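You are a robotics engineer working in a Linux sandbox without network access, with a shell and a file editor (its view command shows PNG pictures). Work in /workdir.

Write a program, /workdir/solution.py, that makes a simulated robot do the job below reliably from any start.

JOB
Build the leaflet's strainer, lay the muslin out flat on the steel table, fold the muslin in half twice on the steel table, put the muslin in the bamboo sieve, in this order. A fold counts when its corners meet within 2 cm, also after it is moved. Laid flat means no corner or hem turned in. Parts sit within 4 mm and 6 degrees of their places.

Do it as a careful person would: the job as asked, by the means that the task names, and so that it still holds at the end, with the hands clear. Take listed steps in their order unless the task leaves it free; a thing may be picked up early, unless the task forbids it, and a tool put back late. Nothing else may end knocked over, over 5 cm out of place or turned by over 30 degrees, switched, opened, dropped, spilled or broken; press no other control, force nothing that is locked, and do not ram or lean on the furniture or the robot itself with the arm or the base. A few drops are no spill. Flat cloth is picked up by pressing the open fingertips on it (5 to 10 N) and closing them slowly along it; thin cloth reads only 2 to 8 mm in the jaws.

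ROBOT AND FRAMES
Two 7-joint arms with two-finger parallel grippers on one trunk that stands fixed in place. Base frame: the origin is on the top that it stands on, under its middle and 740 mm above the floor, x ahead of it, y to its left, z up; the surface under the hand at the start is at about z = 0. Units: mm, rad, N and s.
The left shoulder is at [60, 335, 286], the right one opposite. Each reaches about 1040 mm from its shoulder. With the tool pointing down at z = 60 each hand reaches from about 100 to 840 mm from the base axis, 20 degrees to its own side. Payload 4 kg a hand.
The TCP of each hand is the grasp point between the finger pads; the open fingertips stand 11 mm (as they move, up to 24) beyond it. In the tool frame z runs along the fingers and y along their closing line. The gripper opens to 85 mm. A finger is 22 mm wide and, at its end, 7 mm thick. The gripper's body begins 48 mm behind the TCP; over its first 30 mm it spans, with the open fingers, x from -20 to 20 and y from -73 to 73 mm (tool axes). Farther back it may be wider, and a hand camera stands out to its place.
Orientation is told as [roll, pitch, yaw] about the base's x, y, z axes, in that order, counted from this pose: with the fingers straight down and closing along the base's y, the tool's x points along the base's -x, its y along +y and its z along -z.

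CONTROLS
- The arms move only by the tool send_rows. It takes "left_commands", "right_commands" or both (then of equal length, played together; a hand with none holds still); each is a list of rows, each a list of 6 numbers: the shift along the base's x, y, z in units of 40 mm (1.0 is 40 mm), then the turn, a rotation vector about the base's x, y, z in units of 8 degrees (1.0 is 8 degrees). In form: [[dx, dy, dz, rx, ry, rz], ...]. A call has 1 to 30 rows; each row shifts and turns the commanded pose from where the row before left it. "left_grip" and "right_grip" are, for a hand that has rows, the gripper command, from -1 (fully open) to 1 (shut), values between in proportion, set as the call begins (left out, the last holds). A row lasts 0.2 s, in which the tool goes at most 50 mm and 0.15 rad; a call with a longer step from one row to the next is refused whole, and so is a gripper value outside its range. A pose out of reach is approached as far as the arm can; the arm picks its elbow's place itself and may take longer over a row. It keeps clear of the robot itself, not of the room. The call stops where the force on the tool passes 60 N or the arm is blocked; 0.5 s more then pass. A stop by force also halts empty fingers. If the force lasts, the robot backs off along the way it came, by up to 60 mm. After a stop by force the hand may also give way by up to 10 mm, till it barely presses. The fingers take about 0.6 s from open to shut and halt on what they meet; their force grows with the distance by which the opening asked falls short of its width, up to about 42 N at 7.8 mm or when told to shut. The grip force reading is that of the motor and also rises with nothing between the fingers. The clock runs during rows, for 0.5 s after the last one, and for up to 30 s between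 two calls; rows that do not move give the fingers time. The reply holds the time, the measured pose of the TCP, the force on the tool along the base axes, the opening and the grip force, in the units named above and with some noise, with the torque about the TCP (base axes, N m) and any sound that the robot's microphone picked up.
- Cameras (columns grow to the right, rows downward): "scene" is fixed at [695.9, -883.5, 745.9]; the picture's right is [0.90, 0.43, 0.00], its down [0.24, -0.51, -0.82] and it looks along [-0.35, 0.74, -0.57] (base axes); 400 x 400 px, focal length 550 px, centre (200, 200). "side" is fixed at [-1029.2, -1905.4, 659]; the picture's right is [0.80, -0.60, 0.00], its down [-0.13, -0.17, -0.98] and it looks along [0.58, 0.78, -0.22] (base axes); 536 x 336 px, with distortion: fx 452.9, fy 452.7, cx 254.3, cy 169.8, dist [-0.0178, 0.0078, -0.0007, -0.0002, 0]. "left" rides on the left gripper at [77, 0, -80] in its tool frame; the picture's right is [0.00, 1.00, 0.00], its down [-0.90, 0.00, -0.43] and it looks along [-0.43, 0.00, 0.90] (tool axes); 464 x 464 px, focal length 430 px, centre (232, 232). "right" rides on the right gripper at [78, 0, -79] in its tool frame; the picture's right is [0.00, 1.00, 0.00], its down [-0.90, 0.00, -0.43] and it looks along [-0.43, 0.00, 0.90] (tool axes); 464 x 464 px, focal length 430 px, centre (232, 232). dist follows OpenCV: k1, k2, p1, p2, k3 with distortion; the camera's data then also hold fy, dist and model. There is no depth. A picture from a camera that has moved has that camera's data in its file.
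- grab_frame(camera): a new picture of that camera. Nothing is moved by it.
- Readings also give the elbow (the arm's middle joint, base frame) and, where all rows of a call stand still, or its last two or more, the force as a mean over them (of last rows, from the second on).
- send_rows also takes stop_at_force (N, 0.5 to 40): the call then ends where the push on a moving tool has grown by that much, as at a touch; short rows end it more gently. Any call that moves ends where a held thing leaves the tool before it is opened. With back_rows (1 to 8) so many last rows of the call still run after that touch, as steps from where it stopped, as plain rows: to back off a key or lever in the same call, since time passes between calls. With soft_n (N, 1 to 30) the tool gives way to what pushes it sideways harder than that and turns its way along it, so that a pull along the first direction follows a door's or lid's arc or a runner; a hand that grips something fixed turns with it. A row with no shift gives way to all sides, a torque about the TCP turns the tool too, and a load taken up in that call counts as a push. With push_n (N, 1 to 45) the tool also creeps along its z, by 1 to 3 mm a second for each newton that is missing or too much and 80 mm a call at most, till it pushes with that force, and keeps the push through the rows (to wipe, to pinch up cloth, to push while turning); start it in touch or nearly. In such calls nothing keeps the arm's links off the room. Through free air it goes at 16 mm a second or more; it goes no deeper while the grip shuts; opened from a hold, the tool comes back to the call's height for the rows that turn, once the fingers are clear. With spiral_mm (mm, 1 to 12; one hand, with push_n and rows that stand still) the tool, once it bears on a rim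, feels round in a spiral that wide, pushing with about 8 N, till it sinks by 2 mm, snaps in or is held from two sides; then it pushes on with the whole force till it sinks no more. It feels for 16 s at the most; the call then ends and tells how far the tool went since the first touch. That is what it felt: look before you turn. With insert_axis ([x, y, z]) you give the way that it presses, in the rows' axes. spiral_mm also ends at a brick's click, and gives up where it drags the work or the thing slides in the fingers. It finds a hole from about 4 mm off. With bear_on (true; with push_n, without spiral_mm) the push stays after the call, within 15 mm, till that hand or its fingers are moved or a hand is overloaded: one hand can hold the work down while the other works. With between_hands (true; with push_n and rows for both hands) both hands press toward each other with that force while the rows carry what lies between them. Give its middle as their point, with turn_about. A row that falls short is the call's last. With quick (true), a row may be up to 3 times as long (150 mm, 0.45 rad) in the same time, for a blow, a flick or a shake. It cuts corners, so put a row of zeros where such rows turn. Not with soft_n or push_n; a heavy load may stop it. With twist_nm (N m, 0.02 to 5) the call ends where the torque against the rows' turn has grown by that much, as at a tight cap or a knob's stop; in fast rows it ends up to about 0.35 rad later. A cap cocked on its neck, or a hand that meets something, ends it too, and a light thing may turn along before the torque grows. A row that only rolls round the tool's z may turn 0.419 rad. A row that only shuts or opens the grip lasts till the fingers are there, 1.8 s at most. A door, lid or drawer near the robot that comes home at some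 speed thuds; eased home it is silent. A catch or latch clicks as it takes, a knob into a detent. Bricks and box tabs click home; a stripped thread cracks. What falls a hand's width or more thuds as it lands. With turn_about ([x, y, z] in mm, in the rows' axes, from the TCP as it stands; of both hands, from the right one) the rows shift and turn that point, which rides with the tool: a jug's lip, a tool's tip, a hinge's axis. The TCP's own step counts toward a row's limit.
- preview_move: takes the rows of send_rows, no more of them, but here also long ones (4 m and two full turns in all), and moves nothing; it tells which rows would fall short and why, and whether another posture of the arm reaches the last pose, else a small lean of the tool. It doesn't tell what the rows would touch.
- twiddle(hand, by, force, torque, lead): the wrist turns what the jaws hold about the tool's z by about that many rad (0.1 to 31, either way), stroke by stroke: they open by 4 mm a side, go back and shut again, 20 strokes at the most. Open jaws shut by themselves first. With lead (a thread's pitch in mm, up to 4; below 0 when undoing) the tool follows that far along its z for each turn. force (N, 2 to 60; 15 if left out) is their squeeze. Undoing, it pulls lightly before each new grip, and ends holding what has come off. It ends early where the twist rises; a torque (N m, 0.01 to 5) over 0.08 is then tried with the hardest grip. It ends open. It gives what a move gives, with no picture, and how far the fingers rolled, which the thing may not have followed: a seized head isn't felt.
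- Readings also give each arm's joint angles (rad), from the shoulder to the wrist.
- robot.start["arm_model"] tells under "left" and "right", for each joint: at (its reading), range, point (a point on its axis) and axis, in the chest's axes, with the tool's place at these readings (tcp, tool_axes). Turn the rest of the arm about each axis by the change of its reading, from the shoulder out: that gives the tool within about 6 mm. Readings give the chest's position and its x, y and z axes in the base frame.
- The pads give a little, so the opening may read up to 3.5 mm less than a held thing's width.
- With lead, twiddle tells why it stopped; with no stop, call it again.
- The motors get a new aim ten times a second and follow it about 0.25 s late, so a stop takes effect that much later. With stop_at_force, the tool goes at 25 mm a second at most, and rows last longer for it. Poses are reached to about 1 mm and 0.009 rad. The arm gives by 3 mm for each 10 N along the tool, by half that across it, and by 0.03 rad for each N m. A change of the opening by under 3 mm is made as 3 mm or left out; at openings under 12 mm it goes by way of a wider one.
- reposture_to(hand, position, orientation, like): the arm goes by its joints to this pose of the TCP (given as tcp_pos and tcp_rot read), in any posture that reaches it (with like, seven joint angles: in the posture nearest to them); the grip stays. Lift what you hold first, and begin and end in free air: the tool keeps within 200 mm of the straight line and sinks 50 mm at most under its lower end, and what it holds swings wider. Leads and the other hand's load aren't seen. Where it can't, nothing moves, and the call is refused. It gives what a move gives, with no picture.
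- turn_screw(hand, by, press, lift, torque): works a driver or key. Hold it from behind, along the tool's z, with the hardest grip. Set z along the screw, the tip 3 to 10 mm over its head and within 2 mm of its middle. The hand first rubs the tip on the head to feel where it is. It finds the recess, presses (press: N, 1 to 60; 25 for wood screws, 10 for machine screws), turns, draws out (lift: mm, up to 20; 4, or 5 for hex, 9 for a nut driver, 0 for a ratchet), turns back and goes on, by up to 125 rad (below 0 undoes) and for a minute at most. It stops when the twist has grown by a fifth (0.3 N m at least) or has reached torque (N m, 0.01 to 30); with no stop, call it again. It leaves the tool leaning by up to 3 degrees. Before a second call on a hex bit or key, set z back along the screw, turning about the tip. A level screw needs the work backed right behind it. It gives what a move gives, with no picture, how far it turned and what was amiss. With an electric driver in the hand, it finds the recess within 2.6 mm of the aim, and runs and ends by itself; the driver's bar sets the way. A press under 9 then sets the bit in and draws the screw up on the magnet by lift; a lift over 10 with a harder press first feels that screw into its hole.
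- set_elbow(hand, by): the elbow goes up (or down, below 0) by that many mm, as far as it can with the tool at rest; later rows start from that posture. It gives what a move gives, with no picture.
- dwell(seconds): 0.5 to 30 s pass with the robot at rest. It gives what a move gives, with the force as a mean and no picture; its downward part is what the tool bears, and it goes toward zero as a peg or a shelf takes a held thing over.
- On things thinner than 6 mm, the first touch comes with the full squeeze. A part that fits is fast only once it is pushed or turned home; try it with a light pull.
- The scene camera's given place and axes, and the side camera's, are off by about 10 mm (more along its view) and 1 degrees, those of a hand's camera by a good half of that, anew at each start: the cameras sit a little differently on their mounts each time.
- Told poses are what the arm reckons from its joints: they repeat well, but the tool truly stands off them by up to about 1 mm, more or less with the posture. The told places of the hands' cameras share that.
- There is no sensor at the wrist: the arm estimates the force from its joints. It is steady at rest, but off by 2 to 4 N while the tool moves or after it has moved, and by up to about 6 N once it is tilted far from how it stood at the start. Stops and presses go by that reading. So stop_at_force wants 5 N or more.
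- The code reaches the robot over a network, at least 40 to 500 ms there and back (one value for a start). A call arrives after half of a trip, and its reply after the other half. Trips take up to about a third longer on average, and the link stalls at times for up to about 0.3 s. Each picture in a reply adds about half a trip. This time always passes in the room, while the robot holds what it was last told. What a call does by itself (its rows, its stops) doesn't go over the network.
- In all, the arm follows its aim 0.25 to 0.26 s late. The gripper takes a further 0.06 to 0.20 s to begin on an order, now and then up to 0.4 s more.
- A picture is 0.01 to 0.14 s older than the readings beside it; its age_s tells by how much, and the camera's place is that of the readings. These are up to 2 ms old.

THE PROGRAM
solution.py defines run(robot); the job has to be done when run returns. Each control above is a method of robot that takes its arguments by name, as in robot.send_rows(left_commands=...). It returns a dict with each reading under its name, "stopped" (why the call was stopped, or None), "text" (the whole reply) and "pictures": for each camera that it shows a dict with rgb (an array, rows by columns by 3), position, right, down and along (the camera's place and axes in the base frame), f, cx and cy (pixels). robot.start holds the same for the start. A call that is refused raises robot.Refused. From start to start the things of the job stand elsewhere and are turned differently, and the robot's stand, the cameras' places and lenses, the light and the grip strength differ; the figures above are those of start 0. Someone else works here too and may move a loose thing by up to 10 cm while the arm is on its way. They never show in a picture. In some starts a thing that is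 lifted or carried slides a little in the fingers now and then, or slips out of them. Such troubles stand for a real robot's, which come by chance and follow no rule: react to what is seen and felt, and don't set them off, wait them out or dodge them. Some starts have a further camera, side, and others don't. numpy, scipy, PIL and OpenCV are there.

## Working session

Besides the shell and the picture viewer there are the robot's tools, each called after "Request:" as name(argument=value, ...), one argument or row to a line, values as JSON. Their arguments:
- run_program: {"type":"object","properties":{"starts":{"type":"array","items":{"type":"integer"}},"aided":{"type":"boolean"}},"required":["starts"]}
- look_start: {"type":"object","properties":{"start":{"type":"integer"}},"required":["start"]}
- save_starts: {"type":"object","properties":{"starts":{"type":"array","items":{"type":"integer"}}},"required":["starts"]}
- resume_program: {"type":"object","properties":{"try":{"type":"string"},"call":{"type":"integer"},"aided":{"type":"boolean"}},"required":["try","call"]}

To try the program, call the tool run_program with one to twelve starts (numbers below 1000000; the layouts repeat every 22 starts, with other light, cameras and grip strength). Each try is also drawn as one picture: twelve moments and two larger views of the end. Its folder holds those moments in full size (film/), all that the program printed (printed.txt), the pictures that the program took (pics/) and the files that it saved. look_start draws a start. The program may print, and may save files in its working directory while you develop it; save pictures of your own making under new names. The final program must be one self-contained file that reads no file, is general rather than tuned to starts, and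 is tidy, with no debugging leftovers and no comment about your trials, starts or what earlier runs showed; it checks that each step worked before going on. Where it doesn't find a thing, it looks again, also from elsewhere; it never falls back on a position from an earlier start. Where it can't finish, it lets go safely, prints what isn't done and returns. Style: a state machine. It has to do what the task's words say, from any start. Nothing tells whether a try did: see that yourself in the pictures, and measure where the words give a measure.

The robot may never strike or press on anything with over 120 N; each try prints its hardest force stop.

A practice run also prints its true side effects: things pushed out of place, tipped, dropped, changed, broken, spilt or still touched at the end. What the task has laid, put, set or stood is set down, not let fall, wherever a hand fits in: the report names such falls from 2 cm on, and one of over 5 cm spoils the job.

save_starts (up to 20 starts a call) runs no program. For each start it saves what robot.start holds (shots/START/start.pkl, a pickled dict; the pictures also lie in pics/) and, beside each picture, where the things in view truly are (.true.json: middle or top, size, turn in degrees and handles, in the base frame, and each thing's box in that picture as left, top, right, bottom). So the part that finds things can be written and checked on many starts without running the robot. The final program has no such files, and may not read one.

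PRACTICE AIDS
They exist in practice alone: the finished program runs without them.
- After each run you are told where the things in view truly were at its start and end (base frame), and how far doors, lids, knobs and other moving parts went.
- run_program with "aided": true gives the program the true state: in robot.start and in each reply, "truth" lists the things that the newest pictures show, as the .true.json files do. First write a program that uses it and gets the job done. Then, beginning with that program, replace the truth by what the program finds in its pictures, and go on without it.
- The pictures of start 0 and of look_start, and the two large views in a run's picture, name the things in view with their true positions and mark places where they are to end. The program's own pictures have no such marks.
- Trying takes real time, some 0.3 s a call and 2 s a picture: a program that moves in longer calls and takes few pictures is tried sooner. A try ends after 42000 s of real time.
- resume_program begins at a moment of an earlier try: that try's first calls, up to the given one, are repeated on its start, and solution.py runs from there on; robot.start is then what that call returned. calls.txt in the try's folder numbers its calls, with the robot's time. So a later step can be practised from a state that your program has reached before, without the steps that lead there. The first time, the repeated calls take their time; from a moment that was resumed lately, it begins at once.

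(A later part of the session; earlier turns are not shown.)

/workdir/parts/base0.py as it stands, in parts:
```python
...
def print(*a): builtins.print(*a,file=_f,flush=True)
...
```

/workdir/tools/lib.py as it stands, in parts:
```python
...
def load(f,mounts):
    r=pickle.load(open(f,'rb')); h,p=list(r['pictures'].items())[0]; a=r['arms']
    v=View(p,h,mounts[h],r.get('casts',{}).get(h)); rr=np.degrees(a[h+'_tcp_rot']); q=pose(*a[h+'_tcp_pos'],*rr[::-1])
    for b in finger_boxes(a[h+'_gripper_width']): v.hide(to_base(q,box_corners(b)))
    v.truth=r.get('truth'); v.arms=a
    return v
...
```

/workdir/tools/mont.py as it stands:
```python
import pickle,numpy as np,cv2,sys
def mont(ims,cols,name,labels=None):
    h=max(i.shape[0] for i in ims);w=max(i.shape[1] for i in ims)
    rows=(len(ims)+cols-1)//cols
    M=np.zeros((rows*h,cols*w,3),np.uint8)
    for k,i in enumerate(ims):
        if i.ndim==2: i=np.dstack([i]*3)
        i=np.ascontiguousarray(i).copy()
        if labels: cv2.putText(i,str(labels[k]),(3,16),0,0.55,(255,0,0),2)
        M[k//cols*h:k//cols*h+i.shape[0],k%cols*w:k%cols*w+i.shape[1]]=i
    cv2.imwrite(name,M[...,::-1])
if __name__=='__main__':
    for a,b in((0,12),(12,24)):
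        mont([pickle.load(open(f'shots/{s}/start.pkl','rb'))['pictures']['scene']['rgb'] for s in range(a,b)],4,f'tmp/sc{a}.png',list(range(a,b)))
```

```bash
cd /workdir && cat src/30_outline.py; cat tools/fs.py; ls runs | tail -30; ls tools
```

```text
# ---------------------------------------------------------------- the muslin's outline

FINE = Grid((-20, -340), (700, 520), 1.5)


@dataclass
class Tip:
    """A place where the outline comes to a point."""
    place: np.ndarray
    outward: np.ndarray
    angle: float
    index: int


@dataclass
class Outline:
    points: np.ndarray   # 2 mm apart, anticlockwise
    hidden: np.ndarray   # those of them beyond which no camera could see

    @cached_property
    def area(self):
        return cv2.contourArea(self.points)

    @cached_property
    def middle(self):
        moments = cv2.moments(self.points)
        return np.array([moments["m10"], moments["m01"]]) / moments["m00"]

    @cached_property
    def box(self):
        """The corners of the smallest rectangle round it, anticlockwise, with a long side first."""
        corners = cv2.boxPoints(cv2.minAreaRect(self.points)).astype(float)
        corners = corners[np.argsort(heading((corners - corners.mean(axis=0)).T))]
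        return np.roll(corners, -length(np.diff(corners[:3], axis=0)).argmax(), axis=0)

    @cached_property
    def size(self):
        return length(np.diff(self.box[:3], axis=0))

    @cached_property
    def corners(self):
        """Where the lines of its four sides meet, in the order of the box's corners."""
        lines = []
        for a, b in zip(self.box, np.roll(self.box, -1, axis=0)):
            along, inside = (self.points - a) @ (b - a) / length(b - a) ** 2, (self.points - self.middle) @ across(b - a)
            side = self.points[(np.abs(along - 0.5) < 0.38) & (inside < 0)]
            way, point = cv2.fitLine(side, cv2.DIST_HUBER, 0, 0.01, 0.01).reshape(2, 2)
            lines.append(np.cross([*point, 1], [*way, 0]))
        meetings = np.cross(np.roll(lines, 1, axis=0), lines)
        return meetings[:, :2] / meetings[:, 2:]

    @cached_property
    def sides(self):
        return length(np.roll(self.corners, -1, axis=0) - self.corners)

    @cached_property
    def dents(self):
        """How far the outline stays from each of its corners."""
        return length(self.corners[:, None] - self.points).min(axis=1)

    @cached_property
    def tips(self):
        behind, ahead = (unit(sum(np.roll(self.points, way * k, axis=0) - self.points for k in range(8, 22)))
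                         for way in (1, -1))
        angles = (heading(behind.T) - heading(ahead.T)) % 360
        sharpest = np.min([np.roll(angles, k) for k in range(-11, 12)], axis=0)
        return [Tip(self.points[k].astype(float), -unit(behind[k] + ahead[k]), angles[k], k)
                for k in np.flatnonzero((angles == sharpest) & (angles < 155))]

    def stretch(self, first, second):
        """The outline's points from one tip on to another."""
        return np.roll(self.points, -first.index, axis=0)[:(second.index - first.index) % len(self.points) + 1]


def find_cloth(views, room):
    """The outline of what is warm in colour in every view of it and has a sharp edge, unlike the steel's reflections."""
    x, y = FINE.points.transpose(2, 0, 1)
    on_table = (x < room.wall - 10) & (y < room.left_edge - 6)
    maps, proofs = [], 0
    for view in views:
        for solid in room.solids():
            view.hide(solid)
        glare = cv2.GaussianBlur(view.rgb[..., 0], (0, 0), 0.8) > 246
        maps.append(view.from_above(np.maximum(view.warmth, np.where(glare, 0.06, -1)), FINE, 2))
        proofs = proofs + view.from_above(2 - glare, FINE, 2)[0]
    seen = on_table & (proofs > 1.5)
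    warmth = np.min([np.where(clear, warm, 1) for warm, clear in maps], axis=0) * seen
    disc = cv2.getStructuringElement(cv2.MORPH_ELLIPSE, (9, 9))
    smooth = cv2.GaussianBlur(warmth, (0, 0), 1)
    contrast = np.max([cv2.morphologyEx(cv2.GaussianBlur(warm, (0, 0), 1), cv2.MORPH_GRADIENT, disc)
                       * cv2.erode(np.uint8(clear), disc, iterations=2) for warm, clear in maps], axis=0)
    best, core = 3.0, None
    for level in np.arange(0.015, 0.061, 0.005):
        patches = cv2.morphologyEx(np.uint8((smooth > level) & (smooth < 0.13)), cv2.MORPH_OPEN, np.ones((3, 3)))
        for rim in cv2.findContours(patches, cv2.RETR_EXTERNAL, cv2.CHAIN_APPROX_NONE)[0]:
            score = (np.minimum(contrast[rim[:, 0, 1], rim[:, 0, 0]], 0.06) - 0.025).sum()
            if score > best and cv2.contourArea(rim) * FINE.cell ** 2 > 2500:
                best, core = score, cv2.fillPoly(np.zeros_like(patches), [rim], 1)
    if core is None:
        return None
    high, low = cv2.dilate(smooth, disc), cv2.erode(smooth, disc)
    edge = (2 * warmth > high + low) & (high - low > 0.025)
    cloth = (cv2.dilate(core, disc) & edge) | cv2.erode(core, np.ones((3, 3)))
    rim = max(cv2.findContours(cloth, cv2.RETR_EXTERNAL, cv2.CHAIN_APPROX_NONE)[0], key=len)[:, 0]
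    points = gaussian_filter1d(FINE.place(rim), 1.2, axis=0, mode="wrap")
    run = np.cumsum(length(points - np.roll(points, 1, axis=0)))
    points = np.column_stack([np.interp(np.arange(0, run[-1], 2), run, v, period=run[-1]) for v in points.T])
    hidden = sample(cv2.erode(np.uint8(seen), disc), FINE.pixel(points)[None])[0] < 0.5
    return Outline(np.float32(points), points[hidden])


def hem_beyond(view, point, outward, reach):
    """How far beyond the point the outermost sharp edge lies in a close view, or None. The steel's reflections are blurred."""
    steps = np.arange(-reach, reach, 0.3)
    lines = point + steps[:, None] * outward + np.arange(-8.5, 9, 0.5)[:, None, None] * across(outward)
    pixels = view.project(at_height(lines, 2))
    colours = sample(np.sqrt(view.balanced), pixels).reshape(7, 5, -1, 3).mean(axis=1)
    colours += 2 * (colours - colours.mean(axis=2, keepdims=True))
    fine, coarse = (gaussian_filter1d(colours, width, axis=1, order=1) for width in (2, 9))
    visible = cv2.erode(sample(view.clear, pixels), np.ones((1, 15))).reshape(7, 5, -1).min(axis=1) > 0.99
    found = []
    for sharpness in (length(fine) - length(coarse)) * visible:
        peaks, _ = find_peaks(sharpness, height=max(0.15, 0.2 * sharpness.max()))
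        found.extend(steps[peaks[-1:]])
    if len(found) > 3 and np.sort(np.abs(found - np.median(found)))[3] < 3:
        return np.median(found)
    return None


def edge_beyond(view, point, outward, along):
    """The same for a stretch of edge that leads away from the point, or not a number."""
    found = [beyond for step in (10, 25, 40) if (beyond := hem_beyond(view, point + step * along, outward, 28)) is not None]
    return np.median(found) if found else np.nan
# fold summary of a run
import sys,glob,re
for d in sorted(glob.glob(f'/workdir/runs/{sys.argv[1]}*')):
    L=open(d+'/log.txt').read().split('\n'); s='== '+d[-11:]
    for l in L:
        n=l[1:].split(' ')[0]; b=re.sub(r'\s+',' ',l.split('] ',1)[-1])
        if b.startswith('VAR'): s+=' '+re.sub("[{}':,]",'',b[4:])
        elif b.startswith('STATE') and b[6:] in ('TURN_OVER','FOLD','STOW'): print(s); s=f' {n} '+b[6:8]
        elif b.startswith('STATE') and b[6:] in ('SPREAD','SMOOTH','SHIFT'): s+=' '+b[6:8]
        elif b.startswith('FOLD'): s+=b[5]
        elif b.startswith('rel') and b[4] not in (sys.argv[2] if len(sys.argv)>2 else ''): s+=' |'+b[4:].replace(') ',')')
        elif b.startswith('pinched'): s+=' w'+b[9:-1].replace(' ','')
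        elif b.startswith('UNREA'): s+=' sX'
        elif b.startswith('LOOK'):
            m=re.findall(r'\[([^\[\]]*)\]',b); t=[int(x) for x in m[-1].split(',')] if ',' in m[-1] else []
            s+=f' L{b.split()[2]}'+(str([x for x in t if x<200]).replace(' ','') if float(b.split()[2])<.56 and ' FO' in s else '')
        elif b.startswith('END'): s+=' END '+re.findall(r'\[([^\[\]]*)\]',b)[-1].replace(' ','')
        elif b.startswith('SETBACK') and 'pan is' not in b: s+=' !'+b[-22:]
    print(s)
047_start77
047_start78
047_start79
047_start80
047_start81
047_start82
048_start83
048_start84
048_start85
048_start86
048_start87
048_start88
048_start90
048_start91
048_start92
048_start93
048_start94
048_start95
049_start100
049_start101
049_start102
049_start103
049_start104
049_start105
049_start106
049_start107
049_start96
049_start97
049_start98
049_start99
col.py
corners.py
dents.py
easy.py
fake.py
flaps.py
fo.sh
fs.py
grip.py
hid.py
jaws.py
lg.sh
lib.py
looks.py
mk.sh
mont.py
moved.py
near.py
pk.py
q.sh
rig.py
slips.py
sp.py
st.py
stowfx.py
strokes.py
sub.py
summ.py
t2.py
t3.py
t_cal.py
t_dry.py
t_exam.py
t_fold.py
t_insp.py
t_lanes.py
t_plan.py
t_rig.py
t_rigid.py
zoom.py
```

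```bash
cd /workdir && python3 tools/fs.py 049 m | cut -c1-700
```

```text
== 49_start100 on 1 hem -2 z 9 L0.25 SP w1.9,2.4 L0.66
 133 TU |b l1(-1,30,1)r2(-3,28,1) w1.9,1.9 |u l1(15,30,1)r2(15,27,2) L0.96 SM L0.96 SM L0.96 SM L0.96
 186 TU |b r2(-4,27,2)l1(-5,24,1) w1.9,1.6 |u r2(13,31,12)l1(19,23,11) L0.95 SM L0.97
 226 FO0 |b l1(-0,26,11)r2(-1,28,12) w1.9,1.9 |j l1(-5,22,70)r2(-10,28,62) |u l0(16,25,6)l1(23,26,14)r2(23,29,8)r3(-17,-0,1) L0.5[11,50]
 256 FO1 |b l2(-9,16,8)l3(20,-24,1) w1.9,2.7 |j l2(-8,20,68)l3(0,-39,4) |u l1(-29,20,5)l2(26,21,1) L0.28[55,98,113,128,144,148]
 287 ST !muslin is out of reach SH L0.28
 304 ST !muslin is out of reach SH L0.28
 319 ST !muslin is out of reach SH
== 49_start101 on 1 hem 2 z 9 L0.22 SP w6.4,1.7 L0.66
 131 TU |b r2(-17,30,13)l3(25,16,13) w2.0,2.9 |u r2(17,28,16)l3(-6,26,19) L0.79 SM L0.96 SM sX !muslin is out of reach SH L0.96 SM L0.54
 196 TU |b r2(1,30,13)l0(-8,27,7) w1.7,1.7 |u r2(5,38,5)l0(19,21,1) L0.48 SP w1.7,2.0 L0.96 SM L0.95
 261 TU |b l0(-8,25,2)r3(11,6,1) w2.0,2.0 |u l0(34,28,4)r3(10,24,13) L0.95 SM L0.95 SM !ell short of its place
== 49_start102 on 1 hem -2 z 9 !thing above the batten L0.22 SP w1.4,2.2 L0.68
 157 TU |b r1(-7,30,1)l2(-5,30,1) w1.4,1.4 |u r1(20,28,1)l2(20,23,2) L0.96
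 174 FO0 |b l2(-13,25,2)r1(-7,20,1) w1.4,2.2 |j l2(-8,23,57)r1(-3,17,56) |u l2(18,22,11)l3(26,18,1)r0(-24,23,1)r1(10,18,1) L0.46[13,34]
 204 FO1 |b l0(-1,-28,1)l1(4,6,1) w2.5,2.5 |j l0(-5,-24,51)l1(0,11,54) |u l0(13,-29,2)l1(8,12,8)l2(2,39,7)l3(12,32,1) L0.23[14,22,28,42,61,69]
 235 ST |b w2.9,3.2 END 8,18,23,48,56,64
== 49_start103 on 1 hem -2 z 0 L0.25 SP w1.9,1.6 L0.79
 131 TU |b l1(-4,29,1)r2(-4,31,1) w1.9,1.9 |u l1(12,29,1)r2(16,26,1) L0.95
 148 FO0 |b r2(-2,24,1)l1(-4,26,1) w1.9,1.9 |j r2(-4,26,56)l1(-5,22,55) |u r2(11,25,10)r3(18,24,4)l0(22,24,1)l1(11,26,4) L0.48[9,11]
 177 FO1 |b r0(-7,20,1)r1(-8,9,4) w2.4,2.9 |j r0(2,18,57)r1(2,1,59) |u r0(7,19,7)r1(14,3,14)r2(31,16,12)r3(31,-23,1) L0.24[19,21,25,34,41,49]
 206 ST |b w2.4,2.9 END 21,22,29,33,38,42
== 49_start104 on 1 hem -2 z 9 !en is not where it was !thing above the batten !thing above the batten !thing above the batten !thing above the batten !thing above the batten !thing above the batten !thing above the batten !thing above the batten !thing above the batten !thing above the batten !thing above the batten !thing above the batten !thing above the batten !thing above the batten !thing above the batten
== 49_start105 on 1 hem -2 z 0 L0.23 SP w2.9,9.3 L0.82
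 134 TU |b l1(-5,28,1)r2(-9,29,1) w1.9,1.9 |u l1(15,30,1)r2(16,28,2) L0.95
 151 FO0 |b r2(-7,26,2)l1(-10,24,1) w1.9,1.9 |j r2(-8,28,56)l1(-5,20,56) |u r2(16,27,1)r3(-27,22,1)l0(-24,28,1)l1(19,25,1) L0.43[43,44]
 180 FO1 |b r2(-11,17,1)r3(-6,-26,1) w3.5,7.7 |j r2(-9,19,61) |u r0(35,-19,3)r1(7,-33,4)r2(10,13,1) L0.24[31,41,46,101,103,126]
 211 ST |b l3(37,-5,2) w8.0,1.9 END 23,43,45,54,70,77
== 49_start106 on 1 hem 2 z 0 !s now the measured one L0.21 SP w3.2,6.8 L0.54 SP w2.0,2.0 L0.94 SM L0.96
 189 TU |b l2(-2,25,4)r1(20,-2,1) w2.0,2.0 |u l2(11,25,14)r1(7,-0,8) L0.95 SM L0.96 SM L0.96
 239 FO0 |b l3(-9,24,8)r0(-10,24,3) w1.6,4.0 |j l3(-0,5,84)r0(-8,28,61) |u l2(29,32,3)l3(23,14,24)r0(17,27,11)r1(4,-2,1) L0.48[28,33]
 269 FO1 |b l0(-7,10,11)l1(22,-2,1) w2.4,2.4 |j l0(1,8,79)l1(2,8,51) |u l0(17,6,34)l1(-3,9,5)l2(29,20,9)l3(-5,32,2) L0.24[23,31,34,35,37,47]
 300 ST |b w2.8,8.4 END 17,37,89,97,109,112
== 49_start107 on 1 hem 2 z 0 L0.27 SP w1.9,1.6 L0.62 SP w1.9,2.4 L0.95 SM L0.96
 169 TU |b r2(-11,23,12)l1(17,-4,1) w1.9,1.9 |u r2(20,24,13)l1(-5,-5,8) L0.89 SM L0.88 SM L0.87 SM L0.9 SM L0.9
 296 TU |b l2(-7,28,10)r3(-2,54,3) w1.6,1.6 |u l2(19,17,12)r3(32,55,1) L0.94 SM L0.94 SM L0.95 SM
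== 049_start96 on 1 hem -2 z 9 L0.22 SP w2.5,2.0 L0.61 SP w2.0,2.0 L0.86 SM L0.94 SM L0.95
 205 FO0 |b l2(-7,30,7)r1(-5,22,1) w1.7,1.7 |j l2(1,20,78)r1(-13,10,45) |u l2(8,23,26)l3(18,27,11)r0(23,24,1)r1(-11,3,2) L0.48[18,40]
 234 FO1 |b l0(-9,26,1)l1(15,-6,2) w2.0,3.9 |j l0(-1,24,56)l1(3,0,48) |u l0(9,21,3)l1(-4,-5,8)l2(-1,31,1)l3(37,-4,1) L0.25[14,29,37,38,42,52]
 265 ST |b w2.5,2.8 END 18,33,34,41,45,51
== 049_start97 on 1 hem -2 z 0 !thing above the batten L0.19 SP w2.7,7.0 L0.7
 150 TU |b r1(-3,28,1)l2(-3,32,1) w1.6,1.6 |u r1(9,22,1)l2(10,28,1) L0.96 SM L0.95
 184 FO0 |b l2(-5,30,2)r1(10,17,1) w1.6,2.0 |j l2(-7,25,56)r1(-2,17,57) |u l2(10,30,5)l3(22,18,15)r0(26,29,1)r1(0,19,2) L0.49[20,28]
 215 FO1 |b r0(-10,25,1)r1(1,-0,2) w5.1,2.3 |j r0(-1,30,52)r1(1,12,67) |u r0(7,27,6)r1(15,4,24)r2(-19,21,1)r3(11,16,2) L0.23[12,25,27,30,30,44]
 244 ST |b w2.3,5.1 END 18,20,24,29,31,38
== 049_start98 on 1 hem -2 z 9 L0.22 SP w1.7,7.6 L0.79
 186 TU |b l1(-3,28,1)r2(-3,30,1) w2.1,2.1 |u l1(17,31,1)r2(21,29,4) L0.96 SM L0.96 SM L0.96 SM L0.96
 237 TU |b r2(-8,29,4)l1(-7,24,1) w2.1,2.1 |u r2(24,30,11)l1(21,28,14) L0.96 SM L0.97 SM L0.97 SM L0.96
 293 FO0 |b l1(-3,25,14)r2(-4,33,11) w1.7,2.1 |j l1(-7,24,69)r2(-12,21,67) |u l0(14,28,1)l1(16,24,20)r2(22,23,11)r3(-1,-1,1) L0.46[19,35]
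 324 FO1 |b l2(-7,27,11)l3(18,4,1) w2.1,2.1 |j l2(-12,36,76)l3(6,5,47) |u l0(21,28,8)l1(-39,44,3)l2(29,33,12)l3(-7,1,8) L0.24[11,39,48,54,62,70]
 355 ST END 11,39,48,54,62,70
== 049_start99 on 1 hem 2 z 9 !s now the measured one !en is not where it was !oose batten is in view !oose batten is in view !oose batten is in view !en is not where it was !oose batten is in view !en is not where it was !en is not where it was !oose batten is in view !oose batten is in view !en is not where it was !en is not where it was !oose batten is in view !en is not where it was
```

```bash
cd /workdir && diff tmp/src_048/65_muslin.py src/65_muslin.py | grep '^<' | cut -c3-; diff tmp/src_048/60_courses.py src/60_courses.py | grep '^<' | cut -c3-
```

```text
    def edges(self, poses, corners, ahead):
            beyond = edge_beyond(view, tips + self.stack.inset * outward + 20 * way, outward, way)
        self.arms.travel(PARKED | {hand: p + pose(z=85) for hand, p in poses.items()}, opening)
        hems, shift = self.edges(course[0], corners, -self.stack.depth)
        """Lets go of an edge and brushes out its curl: one fingertip pins the cloth behind it while the other opens over it."""
        arms, flap, skim = self.arms, STACKS[max(self.folds - 1, 0)].flap, self.stack.skim
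        arms.grip(poses, 30)
        self.misses, self.flaws = 0, []
        self.follow([levelled(poses, way, 14, 34)], 15)
        snap(arms, 'up', poses, way, corners)
        self.follow([levelled(poses, way, flap - 55, z, 3.5) for z in (34, skim + 2)], 20, grips=dict.fromkeys(poses, 13))
        arms.shift(poses, (0, 0, 0), rest=4, push_n=12)
        arms.shift(poses, (*24 * way, -3), step=13, grips=dict.fromkeys(poses, 61), push_n=12)
        arms.shift(poses, (0, 0, 50), step=20)
        snap(arms, 'stroked', poses, way, corners)
    def plan_laying(self, lifting, start, span, splay, tilt, free, folds=0, limit=np.inf):
        holds = [hold for hold in TWO_HANDED if plan_line(self.room, lifting[:1], 1.5, [hold], free=free)[2]]
        best, plan = min(min(self.lanes[folds])[0] + 2, limit), None
            up, down = trailing(start, middle, angle, STACKS[folds].size[1], tilt)
            cost, _, course = plan_line(self.room, lines, min(1.5, best - extra), holds, free=free)
        return self.plan_laying([tips, gathered, [tip + pose(z=60) for tip in gathered]], start, span, splay, 0, (YAW, PITCH))
    def plan_turning(self, a, b):
        start, span, grip = edge_grip(a, b, self.stack)
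        plan = self.plan_laying([grip, line(start + pose(z=60), span - 2)], start, span - 2, 0, LAYING_TILT, (PITCH,))
        note('PAIR', 0, a, 0, b, 0, 'TURN', plan and plan[2][-1])
        return plan and (np.array([a, b]), *plan[1:])
        """Lays the muslin out by a hem with the other face up, so that corners tucked under it come to lie on top."""
        plan = next(filter(None, (self.plan_turning(a, b) for a, b, _ in self.sound_hems())), None)
        hem, up, down, middle = plan
        self.follow(down, despite_slips=True)
        self.place, self.lays, self.turned = middle, self.lays + 1, True
        self.way = unit(np.mean(self.tried_tips, axis=0) - middle)
        self.lay_edge(down[-1], self.way, np.array(self.tried_tips))
    def plan_edge(self, lines, limit=4.0):
        holds = TWO_HANDED if len(lines[0]) > 1 else ONE_HANDED
        cost, _, course = plan_line(self.room, lines, limit, holds, give=(18, 35, 35), free=(PITCH,))
        return cost, course

        """Lays one edge on the opposite one. The first is the hem that was laid down last, as this undoes its curl."""
        options, stack = [], self.stack
        for k in (1, 3) if self.folds else range(4):
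            corners = np.roll(self.outline.corners, -k, axis=0)
            lines = folding(corners, stack)
            if self.folds and V['one']:
                lines = [[max(ends, key=lambda end: end[:2] @ self.way)] for ends in lines]
            cost, course = self.plan_edge(lines)
            options.append((cost + 2 * (unit(corners[0] - corners[3]) @ self.way < 0.7), course, corners))
        _, course, corners = min(options, key=lambda option: option[0])
        note('FOLD', self.folds, [o[0] for o in options], course and [p[3:] for p in course[0].values()], course and [p[3:] for p in course[-1].values()])
        if course is None:
        far = corners[:1:-1]
        way = direction(edge_pose(*far)[YAW])
        held = self.take_edge(course, corners[:2])
        self.carry(course, 2, -2, 18)
        shift = self.edges(course[-3], far, 60)[1] - held
        course[-3:] = [moved(poses, shift, 1) for poses in course[-3:]]
        self.carry(course, -3, -1, 18)
        down = moved(course[-1], way, np.nan_to_num(self.edges(course[-1], far, stack.flap)[0]))
        self.follow([down], 10, despite_slips=True)
        side = self.side = self.way
        self.folds, self.way, self.place = self.folds + 1, way, halved(corners).mean(axis=0)
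        self.lay_edge(down, way, far)
        if self.folds == 2 and V['S'] == 0:
            hand = max(down, key=lambda hand: down[hand][:2] @ side)
            at = levelled(moved({hand: down[hand]}, side, stack.inset - 22), way, stack.flap - 32, 0)
            self.hover(at, 30)
            self.pinch(at)
            self.arms.shift(at, (0, 0, 10))
            self.let_go(at, 26)
            snap(self.arms, 'crimped', down, way, far)
        """Takes the folded muslin by the edge that was laid down last, which keeps its corners together, and lays it in the sieve."""
        corners = (min if V['S'] else max)((np.roll(self.outline.box, k, axis=0) for k in range(4)),
        ways = [stowing(corners, sieve.pose, turn) for turn in range(0, 360, 90)]
        if V['S'] != 1:
            end = int((corners[1] - corners[0]) @ self.side > 0)
            ways = [[ends[end:end + 1] for ends in lines] for lines in ways]
        cost, course = min(map(self.plan_edge, ways), key=lambda plan: plan[0])
LAYING_DRAG = 60     # how far its trailing end is drawn over the table
CREEP = 10           # how far a pinch at a hem draws the cloth along
LAYING_TILT = 20     # how far the fingers point back as they lay an edge down
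STACKS = (Stack((HEM, HEM), 27, 4.5, 32, 2, 2.5, 20), Stack((HEM, 152), 33, 7.5, 24, 3, 4.5, 26), Stack((152, 152), 30, 32, 22, 0, 8, 25))
def levelled(poses, way, ahead, z, lean=0.0):
    """The hands' poses with the fingertips so far ahead and so high, and the one in front raised by this lean."""
    return {hand: holding(pose(*fingertips(p) + ahead * way, z, *p[3:5], lean * np.sign(across(direction(p[YAW])) @ way)))
            for hand, p in poses.items()}
ONE_HANDED = [([hand], [yaw]) for hand in HANDS for yaw in (90, 270)]
def edge_grip(a, b, stack):
    """Where to pinch the edge from a to b: the pose midway between the hands, their span, and their line."""
    middle, span = placed(edge_pose(a, b), pose(stack.depth)), length(a - b) - 2 * stack.inset
    return middle, span, line(middle - pose(pitch=stack.lean), span)


def folding(corners, stack):
    """The way of the first two corners over to the other two."""
    a, b, c, d = corners
    start, span, grip = edge_grip(a, b, stack)
    end = placed(edge_pose(d, c), pose(-stack.flap - CREEP))
    way = pose(*(end - start)[:3], wrap(end[YAW] - start[YAW]))
    arc = ((0.04, 24, 0), (0.25, 76, 0), (0.48, 100, 0), (0.68, 86, 0), (0.88, 45, 5), (1, stack.skim + 6, LAYING_TILT))
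    return [grip] + [line(start + share * way + pose(z=z, pitch=tilt), span) for share, z, tilt in arc]

def halved(corners):
    """The corners once the first two lie on the other two, beginning with the crease's ends."""
    a, b, c, d = corners
    return np.array([(a + d) / 2, (b + c) / 2, c, d]) - CREEP * unit(d - a)
def trailing(start, middle, angle, depth, tilt):
    """The way of a line of cloth up till so much hangs free below it, and its way down so that this trails into a lane."""
    drop = depth - 15
    end = placed(pose(*middle, 0, start[YAW] + wrap(angle - start[YAW])), pose(0.4 * depth))
    down = [placed(end, pose(-behind, 0, z, 0, lean * tilt)) for behind, z, lean in
            ((drop + LAYING_DRAG, drop + 30, 0), (0.5 * drop + 45, 0.5 * drop, 0), (40, 28, 1), (0, 6, 1))]
    return [up, *between(up, down[0], 1 + int(abs(end[YAW] - start[YAW]) / 35))], down
                 (free(rim - [LAYING_DRAG + 30, 0], 10), 25, 65), (room.left_edge - laid(corners)[..., 1], 50, 35),
        lanes.append((costs.min(), angle, middles[costs.argmin()]))
```

```bash
cd /workdir && ls -t tmp | head -80 | tr '\n' ' '; echo; grep -il "ridge\|midline\|centre line\|middle line" -r tmp/*.py tmp/src_* parts 2>/dev/null | head; for s in 102 103 105; do grep -h "LOOK" runs/049_start$s/log.txt | sed -n 3p | cut -c1-330; done; ls runs | cut -c1-3 | uniq -c | tr '\n' ' '
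```

```text
t1.py log.txt r_full.py e1.py src_048 v.png src_047 rig1.py src_046 src_042 src_038 e.py r_iron.py q.py st.py r.py t.py dents.pk 30_old.py o2.txt o1.txt 60_old4.py 60_old3.py 60_old2.py r_fold.py 40_old.py 60_old.py v2.png s.py l.txt sc12.png sc0.png 
tmp/60_old3.py
tmp/60_old4.py
tmp/src_046/65_muslin.py
[174 t384 r799] LOOK 2 0.96 [314.2 307.1 310.4 307.5] [8.7 8.5 0.5 7.9] [312.  130.8] [([[527, 129, 11], [305, -81, 1], [93, 131, 2], [311, 343, 5]], 11.0, 0.96, [300, 304, 304, 306, 424, 434])]
[148 t372 r831] LOOK 2 0.95 [308.9 310.1 313.6 300.8] [11.1  6.4 10.7  6. ] [326.6 125.7] [([[321, 340, 10], [536, 131, 1], [324, -86, 1], [112, 123, 1]], 13.0, 0.96, [298, 300, 301, 303, 424, 426])]
[151 t335 r760] LOOK 2 0.95 [312.4 311.9 304.6 306.9] [1.6 9.8 7.1 4.6] [335.7 182.4] [([[280, 391, 3], [541, 236, 1], [389, -30, 2], [127, 124, 3]], 12.0, 0.96, [304, 304, 306, 308, 429, 435])]
      1 003       1 004       6 005       1 006       4 007      10 008       8 009       6 010      12 011       1 012      10 013       1 014       1 015       1 016       1 017       1 018       1 019       1 020       1 021       1 022       1 023       1 024       1 025       1 026      12 027       1 028       1 029       1 030       1 031      12 032       4 033      12 034       1 035       1 036       1 037      12 038       1 039       1 040       1 041      12 042       1 043       1 044       1 045      12 046      12 047      12 048      12 049 
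```

```bash
cd /workdir && cat tools/lib.py tools/t_rig.py tools/pk.py tools/sub.py; ls tmp/r_*.py; cat shots/0/pics/*scene.true.json 2>/dev/null | python3 -c "
import json,sys
d=json.load(sys.stdin)
for t in (d if isinstance(d,list) else d.get('things',d)):
    if 'muslin' in str(t.get('name')): print(t)"
```

```text
import glob,pickle,sys,time
sys.path.insert(0,'/workdir/tools')
from mont import mont
for f in sorted(glob.glob('/workdir/src/[1-8]*.py')): exec(compile(open(f).read(),f,'exec'))
np.set_printoptions(precision=1,suppress=True,linewidth=200)
def load(f,mounts):
    r=pickle.load(open(f,'rb')); h,p=list(r['pictures'].items())[0]; a=r['arms']
    v=View(p,h,mounts[h],r.get('casts',{}).get(h)); rr=np.degrees(a[h+'_tcp_rot']); q=pose(*a[h+'_tcp_pos'],*rr[::-1])
    for b in finger_boxes(a[h+'_gripper_width']): v.hide(to_base(q,box_corners(b)))
    v.truth=r.get('truth'); v.arms=a
    return v
def draw(v,things,sc=1):
    im=cv2.resize(v.rgb.astype(np.uint8),None,fx=sc,fy=sc,interpolation=cv2.INTER_CUBIC)
    m=cv2.resize(v.clear,im.shape[1::-1])==0; im[m]=im[m]//2+np.array([0,60,0],np.uint8)
    for t in things:
        P,_=outline_points(t,v)
        for p in v.project(to_base(t.pose,P)): cv2.circle(im,tuple(int(x) for x in np.clip((p+.5)*sc,-1e4,1e4)),0 if sc<1.5 else 1,(0,255,0),-1)
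    return im
def loadp(f):
    r=pickle.load(open(f,'rb')); return load(f,r['mounts'])
def tr(v,name): return [t for t in v.truth if name in t['name'] and 'centre' in t]
def room_of(d):
    st=pickle.load(open(d+'/state.pk','rb')); room=Room(); room.wall,room.right_edge,room.left_edge=st['table']
    room.things=[Thing(s,np.array(st[s.name])) for s in (LEAFLET,PAN,SIEVE)]; return room
def loadc(f,room):
    v=loadp(f); a=v.arms; o=OTHER[v.hand]; q=pose(*a[o+'_tcp_pos'],*np.degrees(a[o+'_tcp_rot'])[::-1])
    for *c,r in hand_balls(q,a[o+'_gripper_width']): v.hide(c+box_corners([(-r,r)]*3)@v.told_axes.T)
    return v
def ortho(views,o,c=None,half=260,cell=1.6):
    c=np.round(o.middle if c is None else c); G=Grid(tuple(c-half),tuple(c+half),cell)
    ms=[(sample(v.balanced,v.project(at_height(G.points,2))),v.from_above(v.warmth,G,2)[1]) for v in views]
    im=ms[0][0]*0.5
    for a,s in ms[::-1]: im[s]=a[s]
    im=np.clip(im,0,255).astype(np.uint8); P=lambda p:tuple(np.round(G.pixel(p)).astype(int).tolist())
    if o is not None:
        for p in o.points[::2]: cv2.circle(im,P(p),0,(0,255,0),-1)
        for p in o.hidden: cv2.circle(im,P(p),1,(255,128,0),-1)
        for t in o.tips: cv2.line(im,P(t.place),P(t.place+t.outward*(170-t.angle)/3),(255,255,0),1)
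    for t in tr(views[0],'muslin') if views[0].truth else []:
        for i,q in enumerate(t.get('own_corners',[])): cv2.circle(im,P(q),4,[(255,0,0),(0,200,0),(0,0,255),(255,0,255)][i],1)
    return im[::-1,::-1].copy()
# dry run of solution.py's muslin actions on logged pictures, with arms that just arrive
import sys,os,glob,time,pickle
os.chdir('/workdir/tmp')
src=open('/workdir/tools/lib.py').read().replace("for f in sorted(glob.glob('/workdir/src/[1-8]*.py'))","for f in ['/workdir/solution.py']")
exec(src)
def note(*a): print(*[round(float(x),2) if isinstance(x,(float,np.floating)) else re.sub(r'np.float64|\n','',str(x))[:60] for x in a])
RNG=np.random.default_rng(int(sys.argv[3]) if len(sys.argv)>3 else 0)
d=glob.glob(f'/workdir/runs/{sys.argv[1]}')[0]; room=room_of(d)
class FR:
    def grab_frame(s,**k): pass
class FA(Arms):
    def __init__(s): s.room=room; s.P=dict(PARKED); s.readings={'stopped':None}; s.robot=FR(); s.rows=0
    def pose(s,h): return s.P[h].copy()
    def opening(s,h): return 2
    def force(s,h): return np.zeros(3)
    def play(s,paths,*a,**k): s.P.update({h:p[-1] for h,p in paths.items()}); s.rows+=max(map(len,paths.values()))+4
    def travel(s,goals,opening=None): s.move(s.route(goals,opening))
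    def look(s,h): return VS[h=='right']
L=[l for l in open(d+'/log.txt') if ' LOOK ' in l]; files=sorted(glob.glob(d+'/p*.pkl')); M=Muslin(FA(),room)
for a in sys.argv[2].split(','):
    j,f,act=a.split(':'); l=L[int(j)]; n=int(l[1:].split()[0]); k=int(l.split('LOOK ')[1].split()[0])
    VS=[loadc(x,room) for x in [x for x in files if int(x.split('/p')[-1][:-4])<=n][-k:]]
    M.outline=find_cloth(VS,room); M.place=M.outline.middle; M.folds=int(f); M.misses=1; M.way=np.array([.6,.8]); t=time.time(); M.arms.rows=0
    getattr(M,act)(*[room.things[2]]*(act=='stow')); print('--',act,'cpu',round(time.time()-t),'robot',M.arms.rows//5)
import sys,pickle,cv2,numpy as np,glob,os
sys.path.insert(0,'tools')
from mont import mont
cols=int(sys.argv[1]); sc=float(sys.argv[2]); names=sys.argv[3:]
ims=[]
for n in names:
    r=pickle.load(open(n,'rb'))
    cam,p=list(r['pictures'].items())[0]
    im=cv2.resize(p['rgb'],None,fx=sc,fy=sc,interpolation=cv2.INTER_CUBIC if sc>1 else cv2.INTER_AREA)
    for t in r.get('truth') or []:
        for i,c in enumerate(t.get('own_corners',[])):
            d=np.array(c)-p['position']; z=d@p['along']
            if z>0: cv2.circle(im,(int(sc*(p['cx']+p['f']*(d@p['right'])/z)),int(sc*(p['cy']+p['f']*(d@p['down'])/z))),4,[(255,0,0),(0,200,0),(0,0,255),(255,0,255)][i],1)
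    if cam in('left','right'): im=im[::-1,::-1]
    ims.append(im)
mont(ims,cols,'tmp/v.png',[n.split('/')[-2][-7:]+' '+os.path.basename(n)[:-4] for n in names])
def sub(f,*pairs):
    f='/workdir/src/'+f; s=open(f).read()
    for a,b in pairs:
        assert s.count(a)==1,(f,s.count(a),a)
        s=s.replace(a,b)
    open(f,'w').write(s)
def cut(f,a,b,new):
    f='/workdir/src/'+f; s=open(f).read(); i=s.index(a); j=s.index(b,i) if b else len(s); open(f,'w').write(s[:i]+new+s[j:])
tmp/r_fold.py
tmp/r_full.py
tmp/r_iron.py
{'name': 'muslin', 'centre': [270.0, -79.0, 14.0], 'corners': [[156.0, -57.0, 5.0], [182.0, -171.0, 1.0], [385.0, -82.0, 1.0], [322.0, -3.0, 20.0]], 'top_z': 55.0, 'own_corners': [[385.0, -82.0, 1.0], [323.0, -18.0, 2.0], [193.0, -106.0, 1.0], [182.0, -171.0, 1.0]], 'lies_open': 0.24, 'box': [127, 222, 236, 269]}
```

```bash
cd /workdir && grep -i -n -A14 "ridge\|midline\|centre line\|middle line" tmp/60_old3.py tmp/60_old4.py tmp/src_046/65_muslin.py | cut -c1-220 | head -90; cat tmp/r_iron.py | head -40
```

```text
tmp/60_old3.py:275:        """Opens the fingers and draws them over the ridge that they have pinched up."""
tmp/60_old3.py-276-        self.arms.grip(poses, STYLE['open'])
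tmp/60_old3.py-277-        self.follow([poses], step=8)
tmp/60_old3.py-278-        if STYLE['pat']:
tmp/60_old3.py-279-            self.arms.shift(poses, (0, 0, 0), rest=3, push_n=6)
tmp/60_old3.py-280-        self.arms.shift(poses, (0, 0, 60), step=20)
tmp/60_old3.py-281-
tmp/60_old3.py-282-    def lay_down(self):
tmp/60_old3.py-283-        """Sets down whatever the hands still hold of the muslin, trailing it across the free part of the table."""
tmp/60_old3.py-284-        arms = self.arms
tmp/60_old3.py-285-        holders = [hand for hand in HANDS if 0.4 < arms.opening(hand) < 12 and arms.pose(hand)[2] > 45]
tmp/60_old3.py-286-        if len(holders) == 2:
tmp/60_old3.py-287-            height = min(arms.pose(hand)[2] for hand in HANDS) - 40
tmp/60_old3.py-288-            arms.shift(HANDS, (0, 0, -height), step=30)
tmp/60_old3.py-289-        elif holders:
--
tmp/60_old4.py:293:        """Opens the fingers and draws them over the ridge that they have pinched up."""
tmp/60_old4.py-294-        self.arms.grip(poses, STYLE['open'])
tmp/60_old4.py-295-        self.follow([poses], step=8)
tmp/60_old4.py-296-        if STYLE['pat']:
tmp/60_old4.py-297-            self.arms.shift(poses, (0, 0, 0), rest=3, push_n=6)
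tmp/60_old4.py-298-        self.arms.shift(poses, (0, 0, 60), step=20)
tmp/60_old4.py-299-
tmp/60_old4.py-300-    def smooth(self, end, outward, run, backs=(170, 220)):
tmp/60_old4.py-301-        """Holds the cloth down with one hand, and strokes it outward with the other, for this run up to the end."""
tmp/60_old4.py-302-        arms, best, plan = self.arms, 1.5, None
tmp/60_old4.py-303-        for back, (stroker, holder), flip, yaw in itertools.product(backs, (HANDS, HANDS[::-1]), (90, 270), (180, 120, 240)):
tmp/60_old4.py-304-            hold = unwound(holder, pose(*end - (run + back) * outward, 0, yaw))
tmp/60_old4.py-305-            first = unwound(stroker, pose(*end - run * outward, 0, heading(outward) + flip))
tmp/60_old4.py-306-            cost, course = plan_course(self.room, [{holder: hold, stroker: first + pose(*ahead * outward)} for ahead in (0, run)],
tmp/60_old4.py-307-                                       best, give=(45, 20, 35))
--
tmp/src_046/65_muslin.py:350:        """Lifts the muslin by its middle line, so that the halves hang evenly together, and lays them down on each other."""
tmp/src_046/65_muslin.py-351-        if not self.folds or V['direct']:
tmp/src_046/65_muslin.py-352-            return self.fold_over()
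tmp/src_046/65_muslin.py-353-        plans = []
tmp/src_046/65_muslin.py-354-        for k in (1, 3) if self.folds else range(4):
tmp/src_046/65_muslin.py-355-            corners = np.roll(self.outline.corners, -k, axis=0)
tmp/src_046/65_muslin.py-356-            start, span, grip = middle_grip(corners)
tmp/src_046/65_muslin.py-357-            plan = self.plan_laying([grip, line(start + pose(z=45), span - 1)], start, span - 1, 0, 25, (PITCH,), self.folds + 1,
tmp/src_046/65_muslin.py-358-                                    min([plan[0] for plan in plans], default=np.inf))
tmp/src_046/65_muslin.py-359-            plans += [(*plan, start, length(corners[0] - corners[3]) / 2)] if plan else []
tmp/src_046/65_muslin.py-360-        note('FOLD', self.folds, [p[0] for p in plans])
tmp/src_046/65_muslin.py-361-        if not plans:
tmp/src_046/65_muslin.py-362-            raise OutOfReach("the muslin's middle is out of reach")
tmp/src_046/65_muslin.py-363-        _, up, down, middle, start, half = plans[-1]
tmp/src_046/65_muslin.py-364-        way = direction(start[YAW])
def run(robot):
  try:
    job=restore(Spy(robot)); M=job.muslin; A=job.arms; M.folds=1; M.look()
    def C():
        A.robot.grab_frame(camera='scene'); c=np.array([t['own_corners'] for t in Spy.truth if t['name']=='muslin'][0]); note('C',c.tolist()); return c
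    c=C(); way=unit(c[:,:2].mean(0)-M.place)
    for k,h in ((0,'left'),(3,'right')):
        A.park(OTHER[h])
        for f,t in ((10,1),(40,12)):
            c=C(); p=holding(unwound(h,pose(*c[k,:2]-4*way,0,heading(way)+90)))
            if strain(h,p)>0.5: p=holding(unwound(h,pose(*c[k,:2]-4*way,0,heading(way)+270)))
            q=p-pose(*way*14)
            A.travel({h:q+pose(z=70)},0); A.move({h:[q+pose(z=14),p+pose(z=6)]},step=6)
            A.shift([h],(0,0,0),rest=int(t*5)//3+4,push_n=f); note('F',A.force(h))
            if t>2: A.shift([h],(0,0,0),rest=28,push_n=f); A.shift([h],(0,0,0),rest=28,push_n=f)
            C(); A.shift([h],(0,0,70),step=20); C()
        A.robot.dwell(seconds=10); C()
  except Exception as e: note(traceback.format_exc()); print('EXC',e)
```

```bash
cd /workdir && sed -n 349,392p tmp/src_046/65_muslin.py; grep -n -A12 "def middle_grip" tmp/src_046/60_courses.py; grep -n -A32 "def fold" tmp/src_042/65_muslin.py | cut -c1-200 | head -60
```

```text
    def fold(self):
        """Lifts the muslin by its middle line, so that the halves hang evenly together, and lays them down on each other."""
        if not self.folds or V['direct']:
            return self.fold_over()
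        plans = []
        for k in (1, 3) if self.folds else range(4):
            corners = np.roll(self.outline.corners, -k, axis=0)
            start, span, grip = middle_grip(corners)
            plan = self.plan_laying([grip, line(start + pose(z=45), span - 1)], start, span - 1, 0, 25, (PITCH,), self.folds + 1,
                                    min([plan[0] for plan in plans], default=np.inf))
            plans += [(*plan, start, length(corners[0] - corners[3]) / 2)] if plan else []
        note('FOLD', self.folds, [p[0] for p in plans])
        if not plans:
            raise OutOfReach("the muslin's middle is out of reach")
        _, up, down, middle, start, half = plans[-1]
        way = direction(start[YAW])
        self.hover(up[0], self.stack.opening)
        self.edges(up[0], way, 60, END_INSET)
        rel('m', up[0], way)
        self.pinch(up[0])
        snap(self.arms, 'pinch', up[0], way)
        self.carry(up, 1, 2, 30)
        self.carry(up, 2, None, 30)
        snap(self.arms, 'hang', up[-1], way)
        self.follow(down, 20, despite_slips=True)
        self.put_down(26)
        way = unit(np.mean([fingertips(p) for p in down[-1].values()], axis=0) - middle)
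        self.folds, self.fold_way, self.place = self.folds + 1, -way, middle
        snap(self.arms, 'stroked', down[-1], way)

    def stow(self, sieve):
        """Takes the folded muslin by its last crease and lays it in the sieve."""
        self.room.things = [Thing(SIEVE_WALLS, sieve.pose) if thing is sieve else thing for thing in self.room.things]
        corners = max((np.roll(self.outline.box, k, axis=0) for k in range(4)),
                      key=lambda corners: direction(edge_pose(*corners[:2])[YAW]) @ self.fold_way)
        cost, course = min((self.plan_edge(stowing(corners, sieve.pose, turn)) for turn in range(0, 360, 90)), key=lambda plan: plan[0])
        note('STOW', cost)
        if course is None:
            raise OutOfReach("the folded muslin is out of reach")
        self.take_edge(course, direction(edge_pose(*corners[:2])[YAW]))
        self.carry(course, 2, -4, 25)
        snap(self.arms, 'hang', course[-5], self.fold_way)
        self.follow(course[-4:], 15, despite_slips=True)
        self.put_down(26)
127:def middle_grip(corners):
128-    """Where to pinch halfway between the first two corners and the other two: as for an edge."""
129-    left, right = (corners[:2] + corners[:1:-1]) / 2
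130-    middle, span = edge_pose(left, right), length(left - right) - 2 * END_INSET
131-    return middle, span, line(middle, span)
132-
133-
134-def stowing(corners, sieve, turn):
135-    """The way of the folded muslin's first two corners up and into the sieve, with the rest trailing over its rim."""
136-    a, b, c, d = corners
137-    start, span, grip = edge_grip(a, b, STACKS[2], (20, 20))
138-    floor = pose(*sieve[:2], sieve[2] + 4, start[YAW] + wrap(sieve[YAW] + turn - start[YAW]))
139-    end = 20 - length(a + b - c - d) / 4
300:    def fold(self):
301-        """Lays one edge on the opposite one: the edge for which this fold and the next are easiest."""
302-        options = []
303-        for k in (1, 3) if self.folds else range(4):
304-            corners = np.roll(self.outline.corners, -k, axis=0)
305-            cost, course = self.plan_edge(folding(corners, self.stack))
306-            if course and not self.folds:
307-                cost += min(5, *(self.plan_edge(folding(np.roll(halved(corners), j, axis=0), STACKS[1]))[0] for j in (1, 3)))
308-            options.append((cost, corners, course))
309-        _, corners, course = min(options, key=lambda option: option[0])
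310-        note('FOLD', self.folds, [o[0] for o in options])
311-        if course is None:
312-            raise OutOfReach("the muslin's corners are out of reach")
313-        stack, way = self.stack, direction(edge_pose(*corners[:1:-1])[YAW])
314-        self.take_edge(course, direction(edge_pose(*corners[:2])[YAW]))
315-        self.carry(course, 2, -1, 18)
316-        hems = self.hems(course[-1], way, stack.flap - stack.creep)
317-        down = {hand: p + pose(*way * (hems.get(hand, hems.get(OTHER[hand], 0)) - stack.creep)) for hand, p in course[-1].items()}
318-        self.follow([down], 10, despite_slips=True)
319-        self.put_down(48)
320-        self.folds, self.fold_way, self.place = self.folds + 1, way, halved(corners).mean(axis=0)
321-        snap(self.arms, 'up', down, way)
322-        self.uncurl(halved(corners), down, way, stack.flap)
323-
324-    def stow(self, sieve):
325-        """Takes the folded muslin by its last crease and lays it in the sieve."""
326-        self.room.things = [Thing(SIEVE_WALLS, sieve.pose) if thing is sieve else thing for thing in self.room.things]
327-        corners = max((np.roll(self.outline.box, k, axis=0) for k in range(4)),
328-                      key=lambda corners: direction(edge_pose(*corners[:2])[YAW]) @ self.fold_way)
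329-        cost, course = min((self.plan_edge(stowing(corners, sieve.pose, turn)) for turn in range(0, 360, 90)), key=lambda plan: plan[0])
330-        note('STOW', cost)
331-        if course is None:
332-            raise OutOfReach("the folded muslin is out of reach")
```

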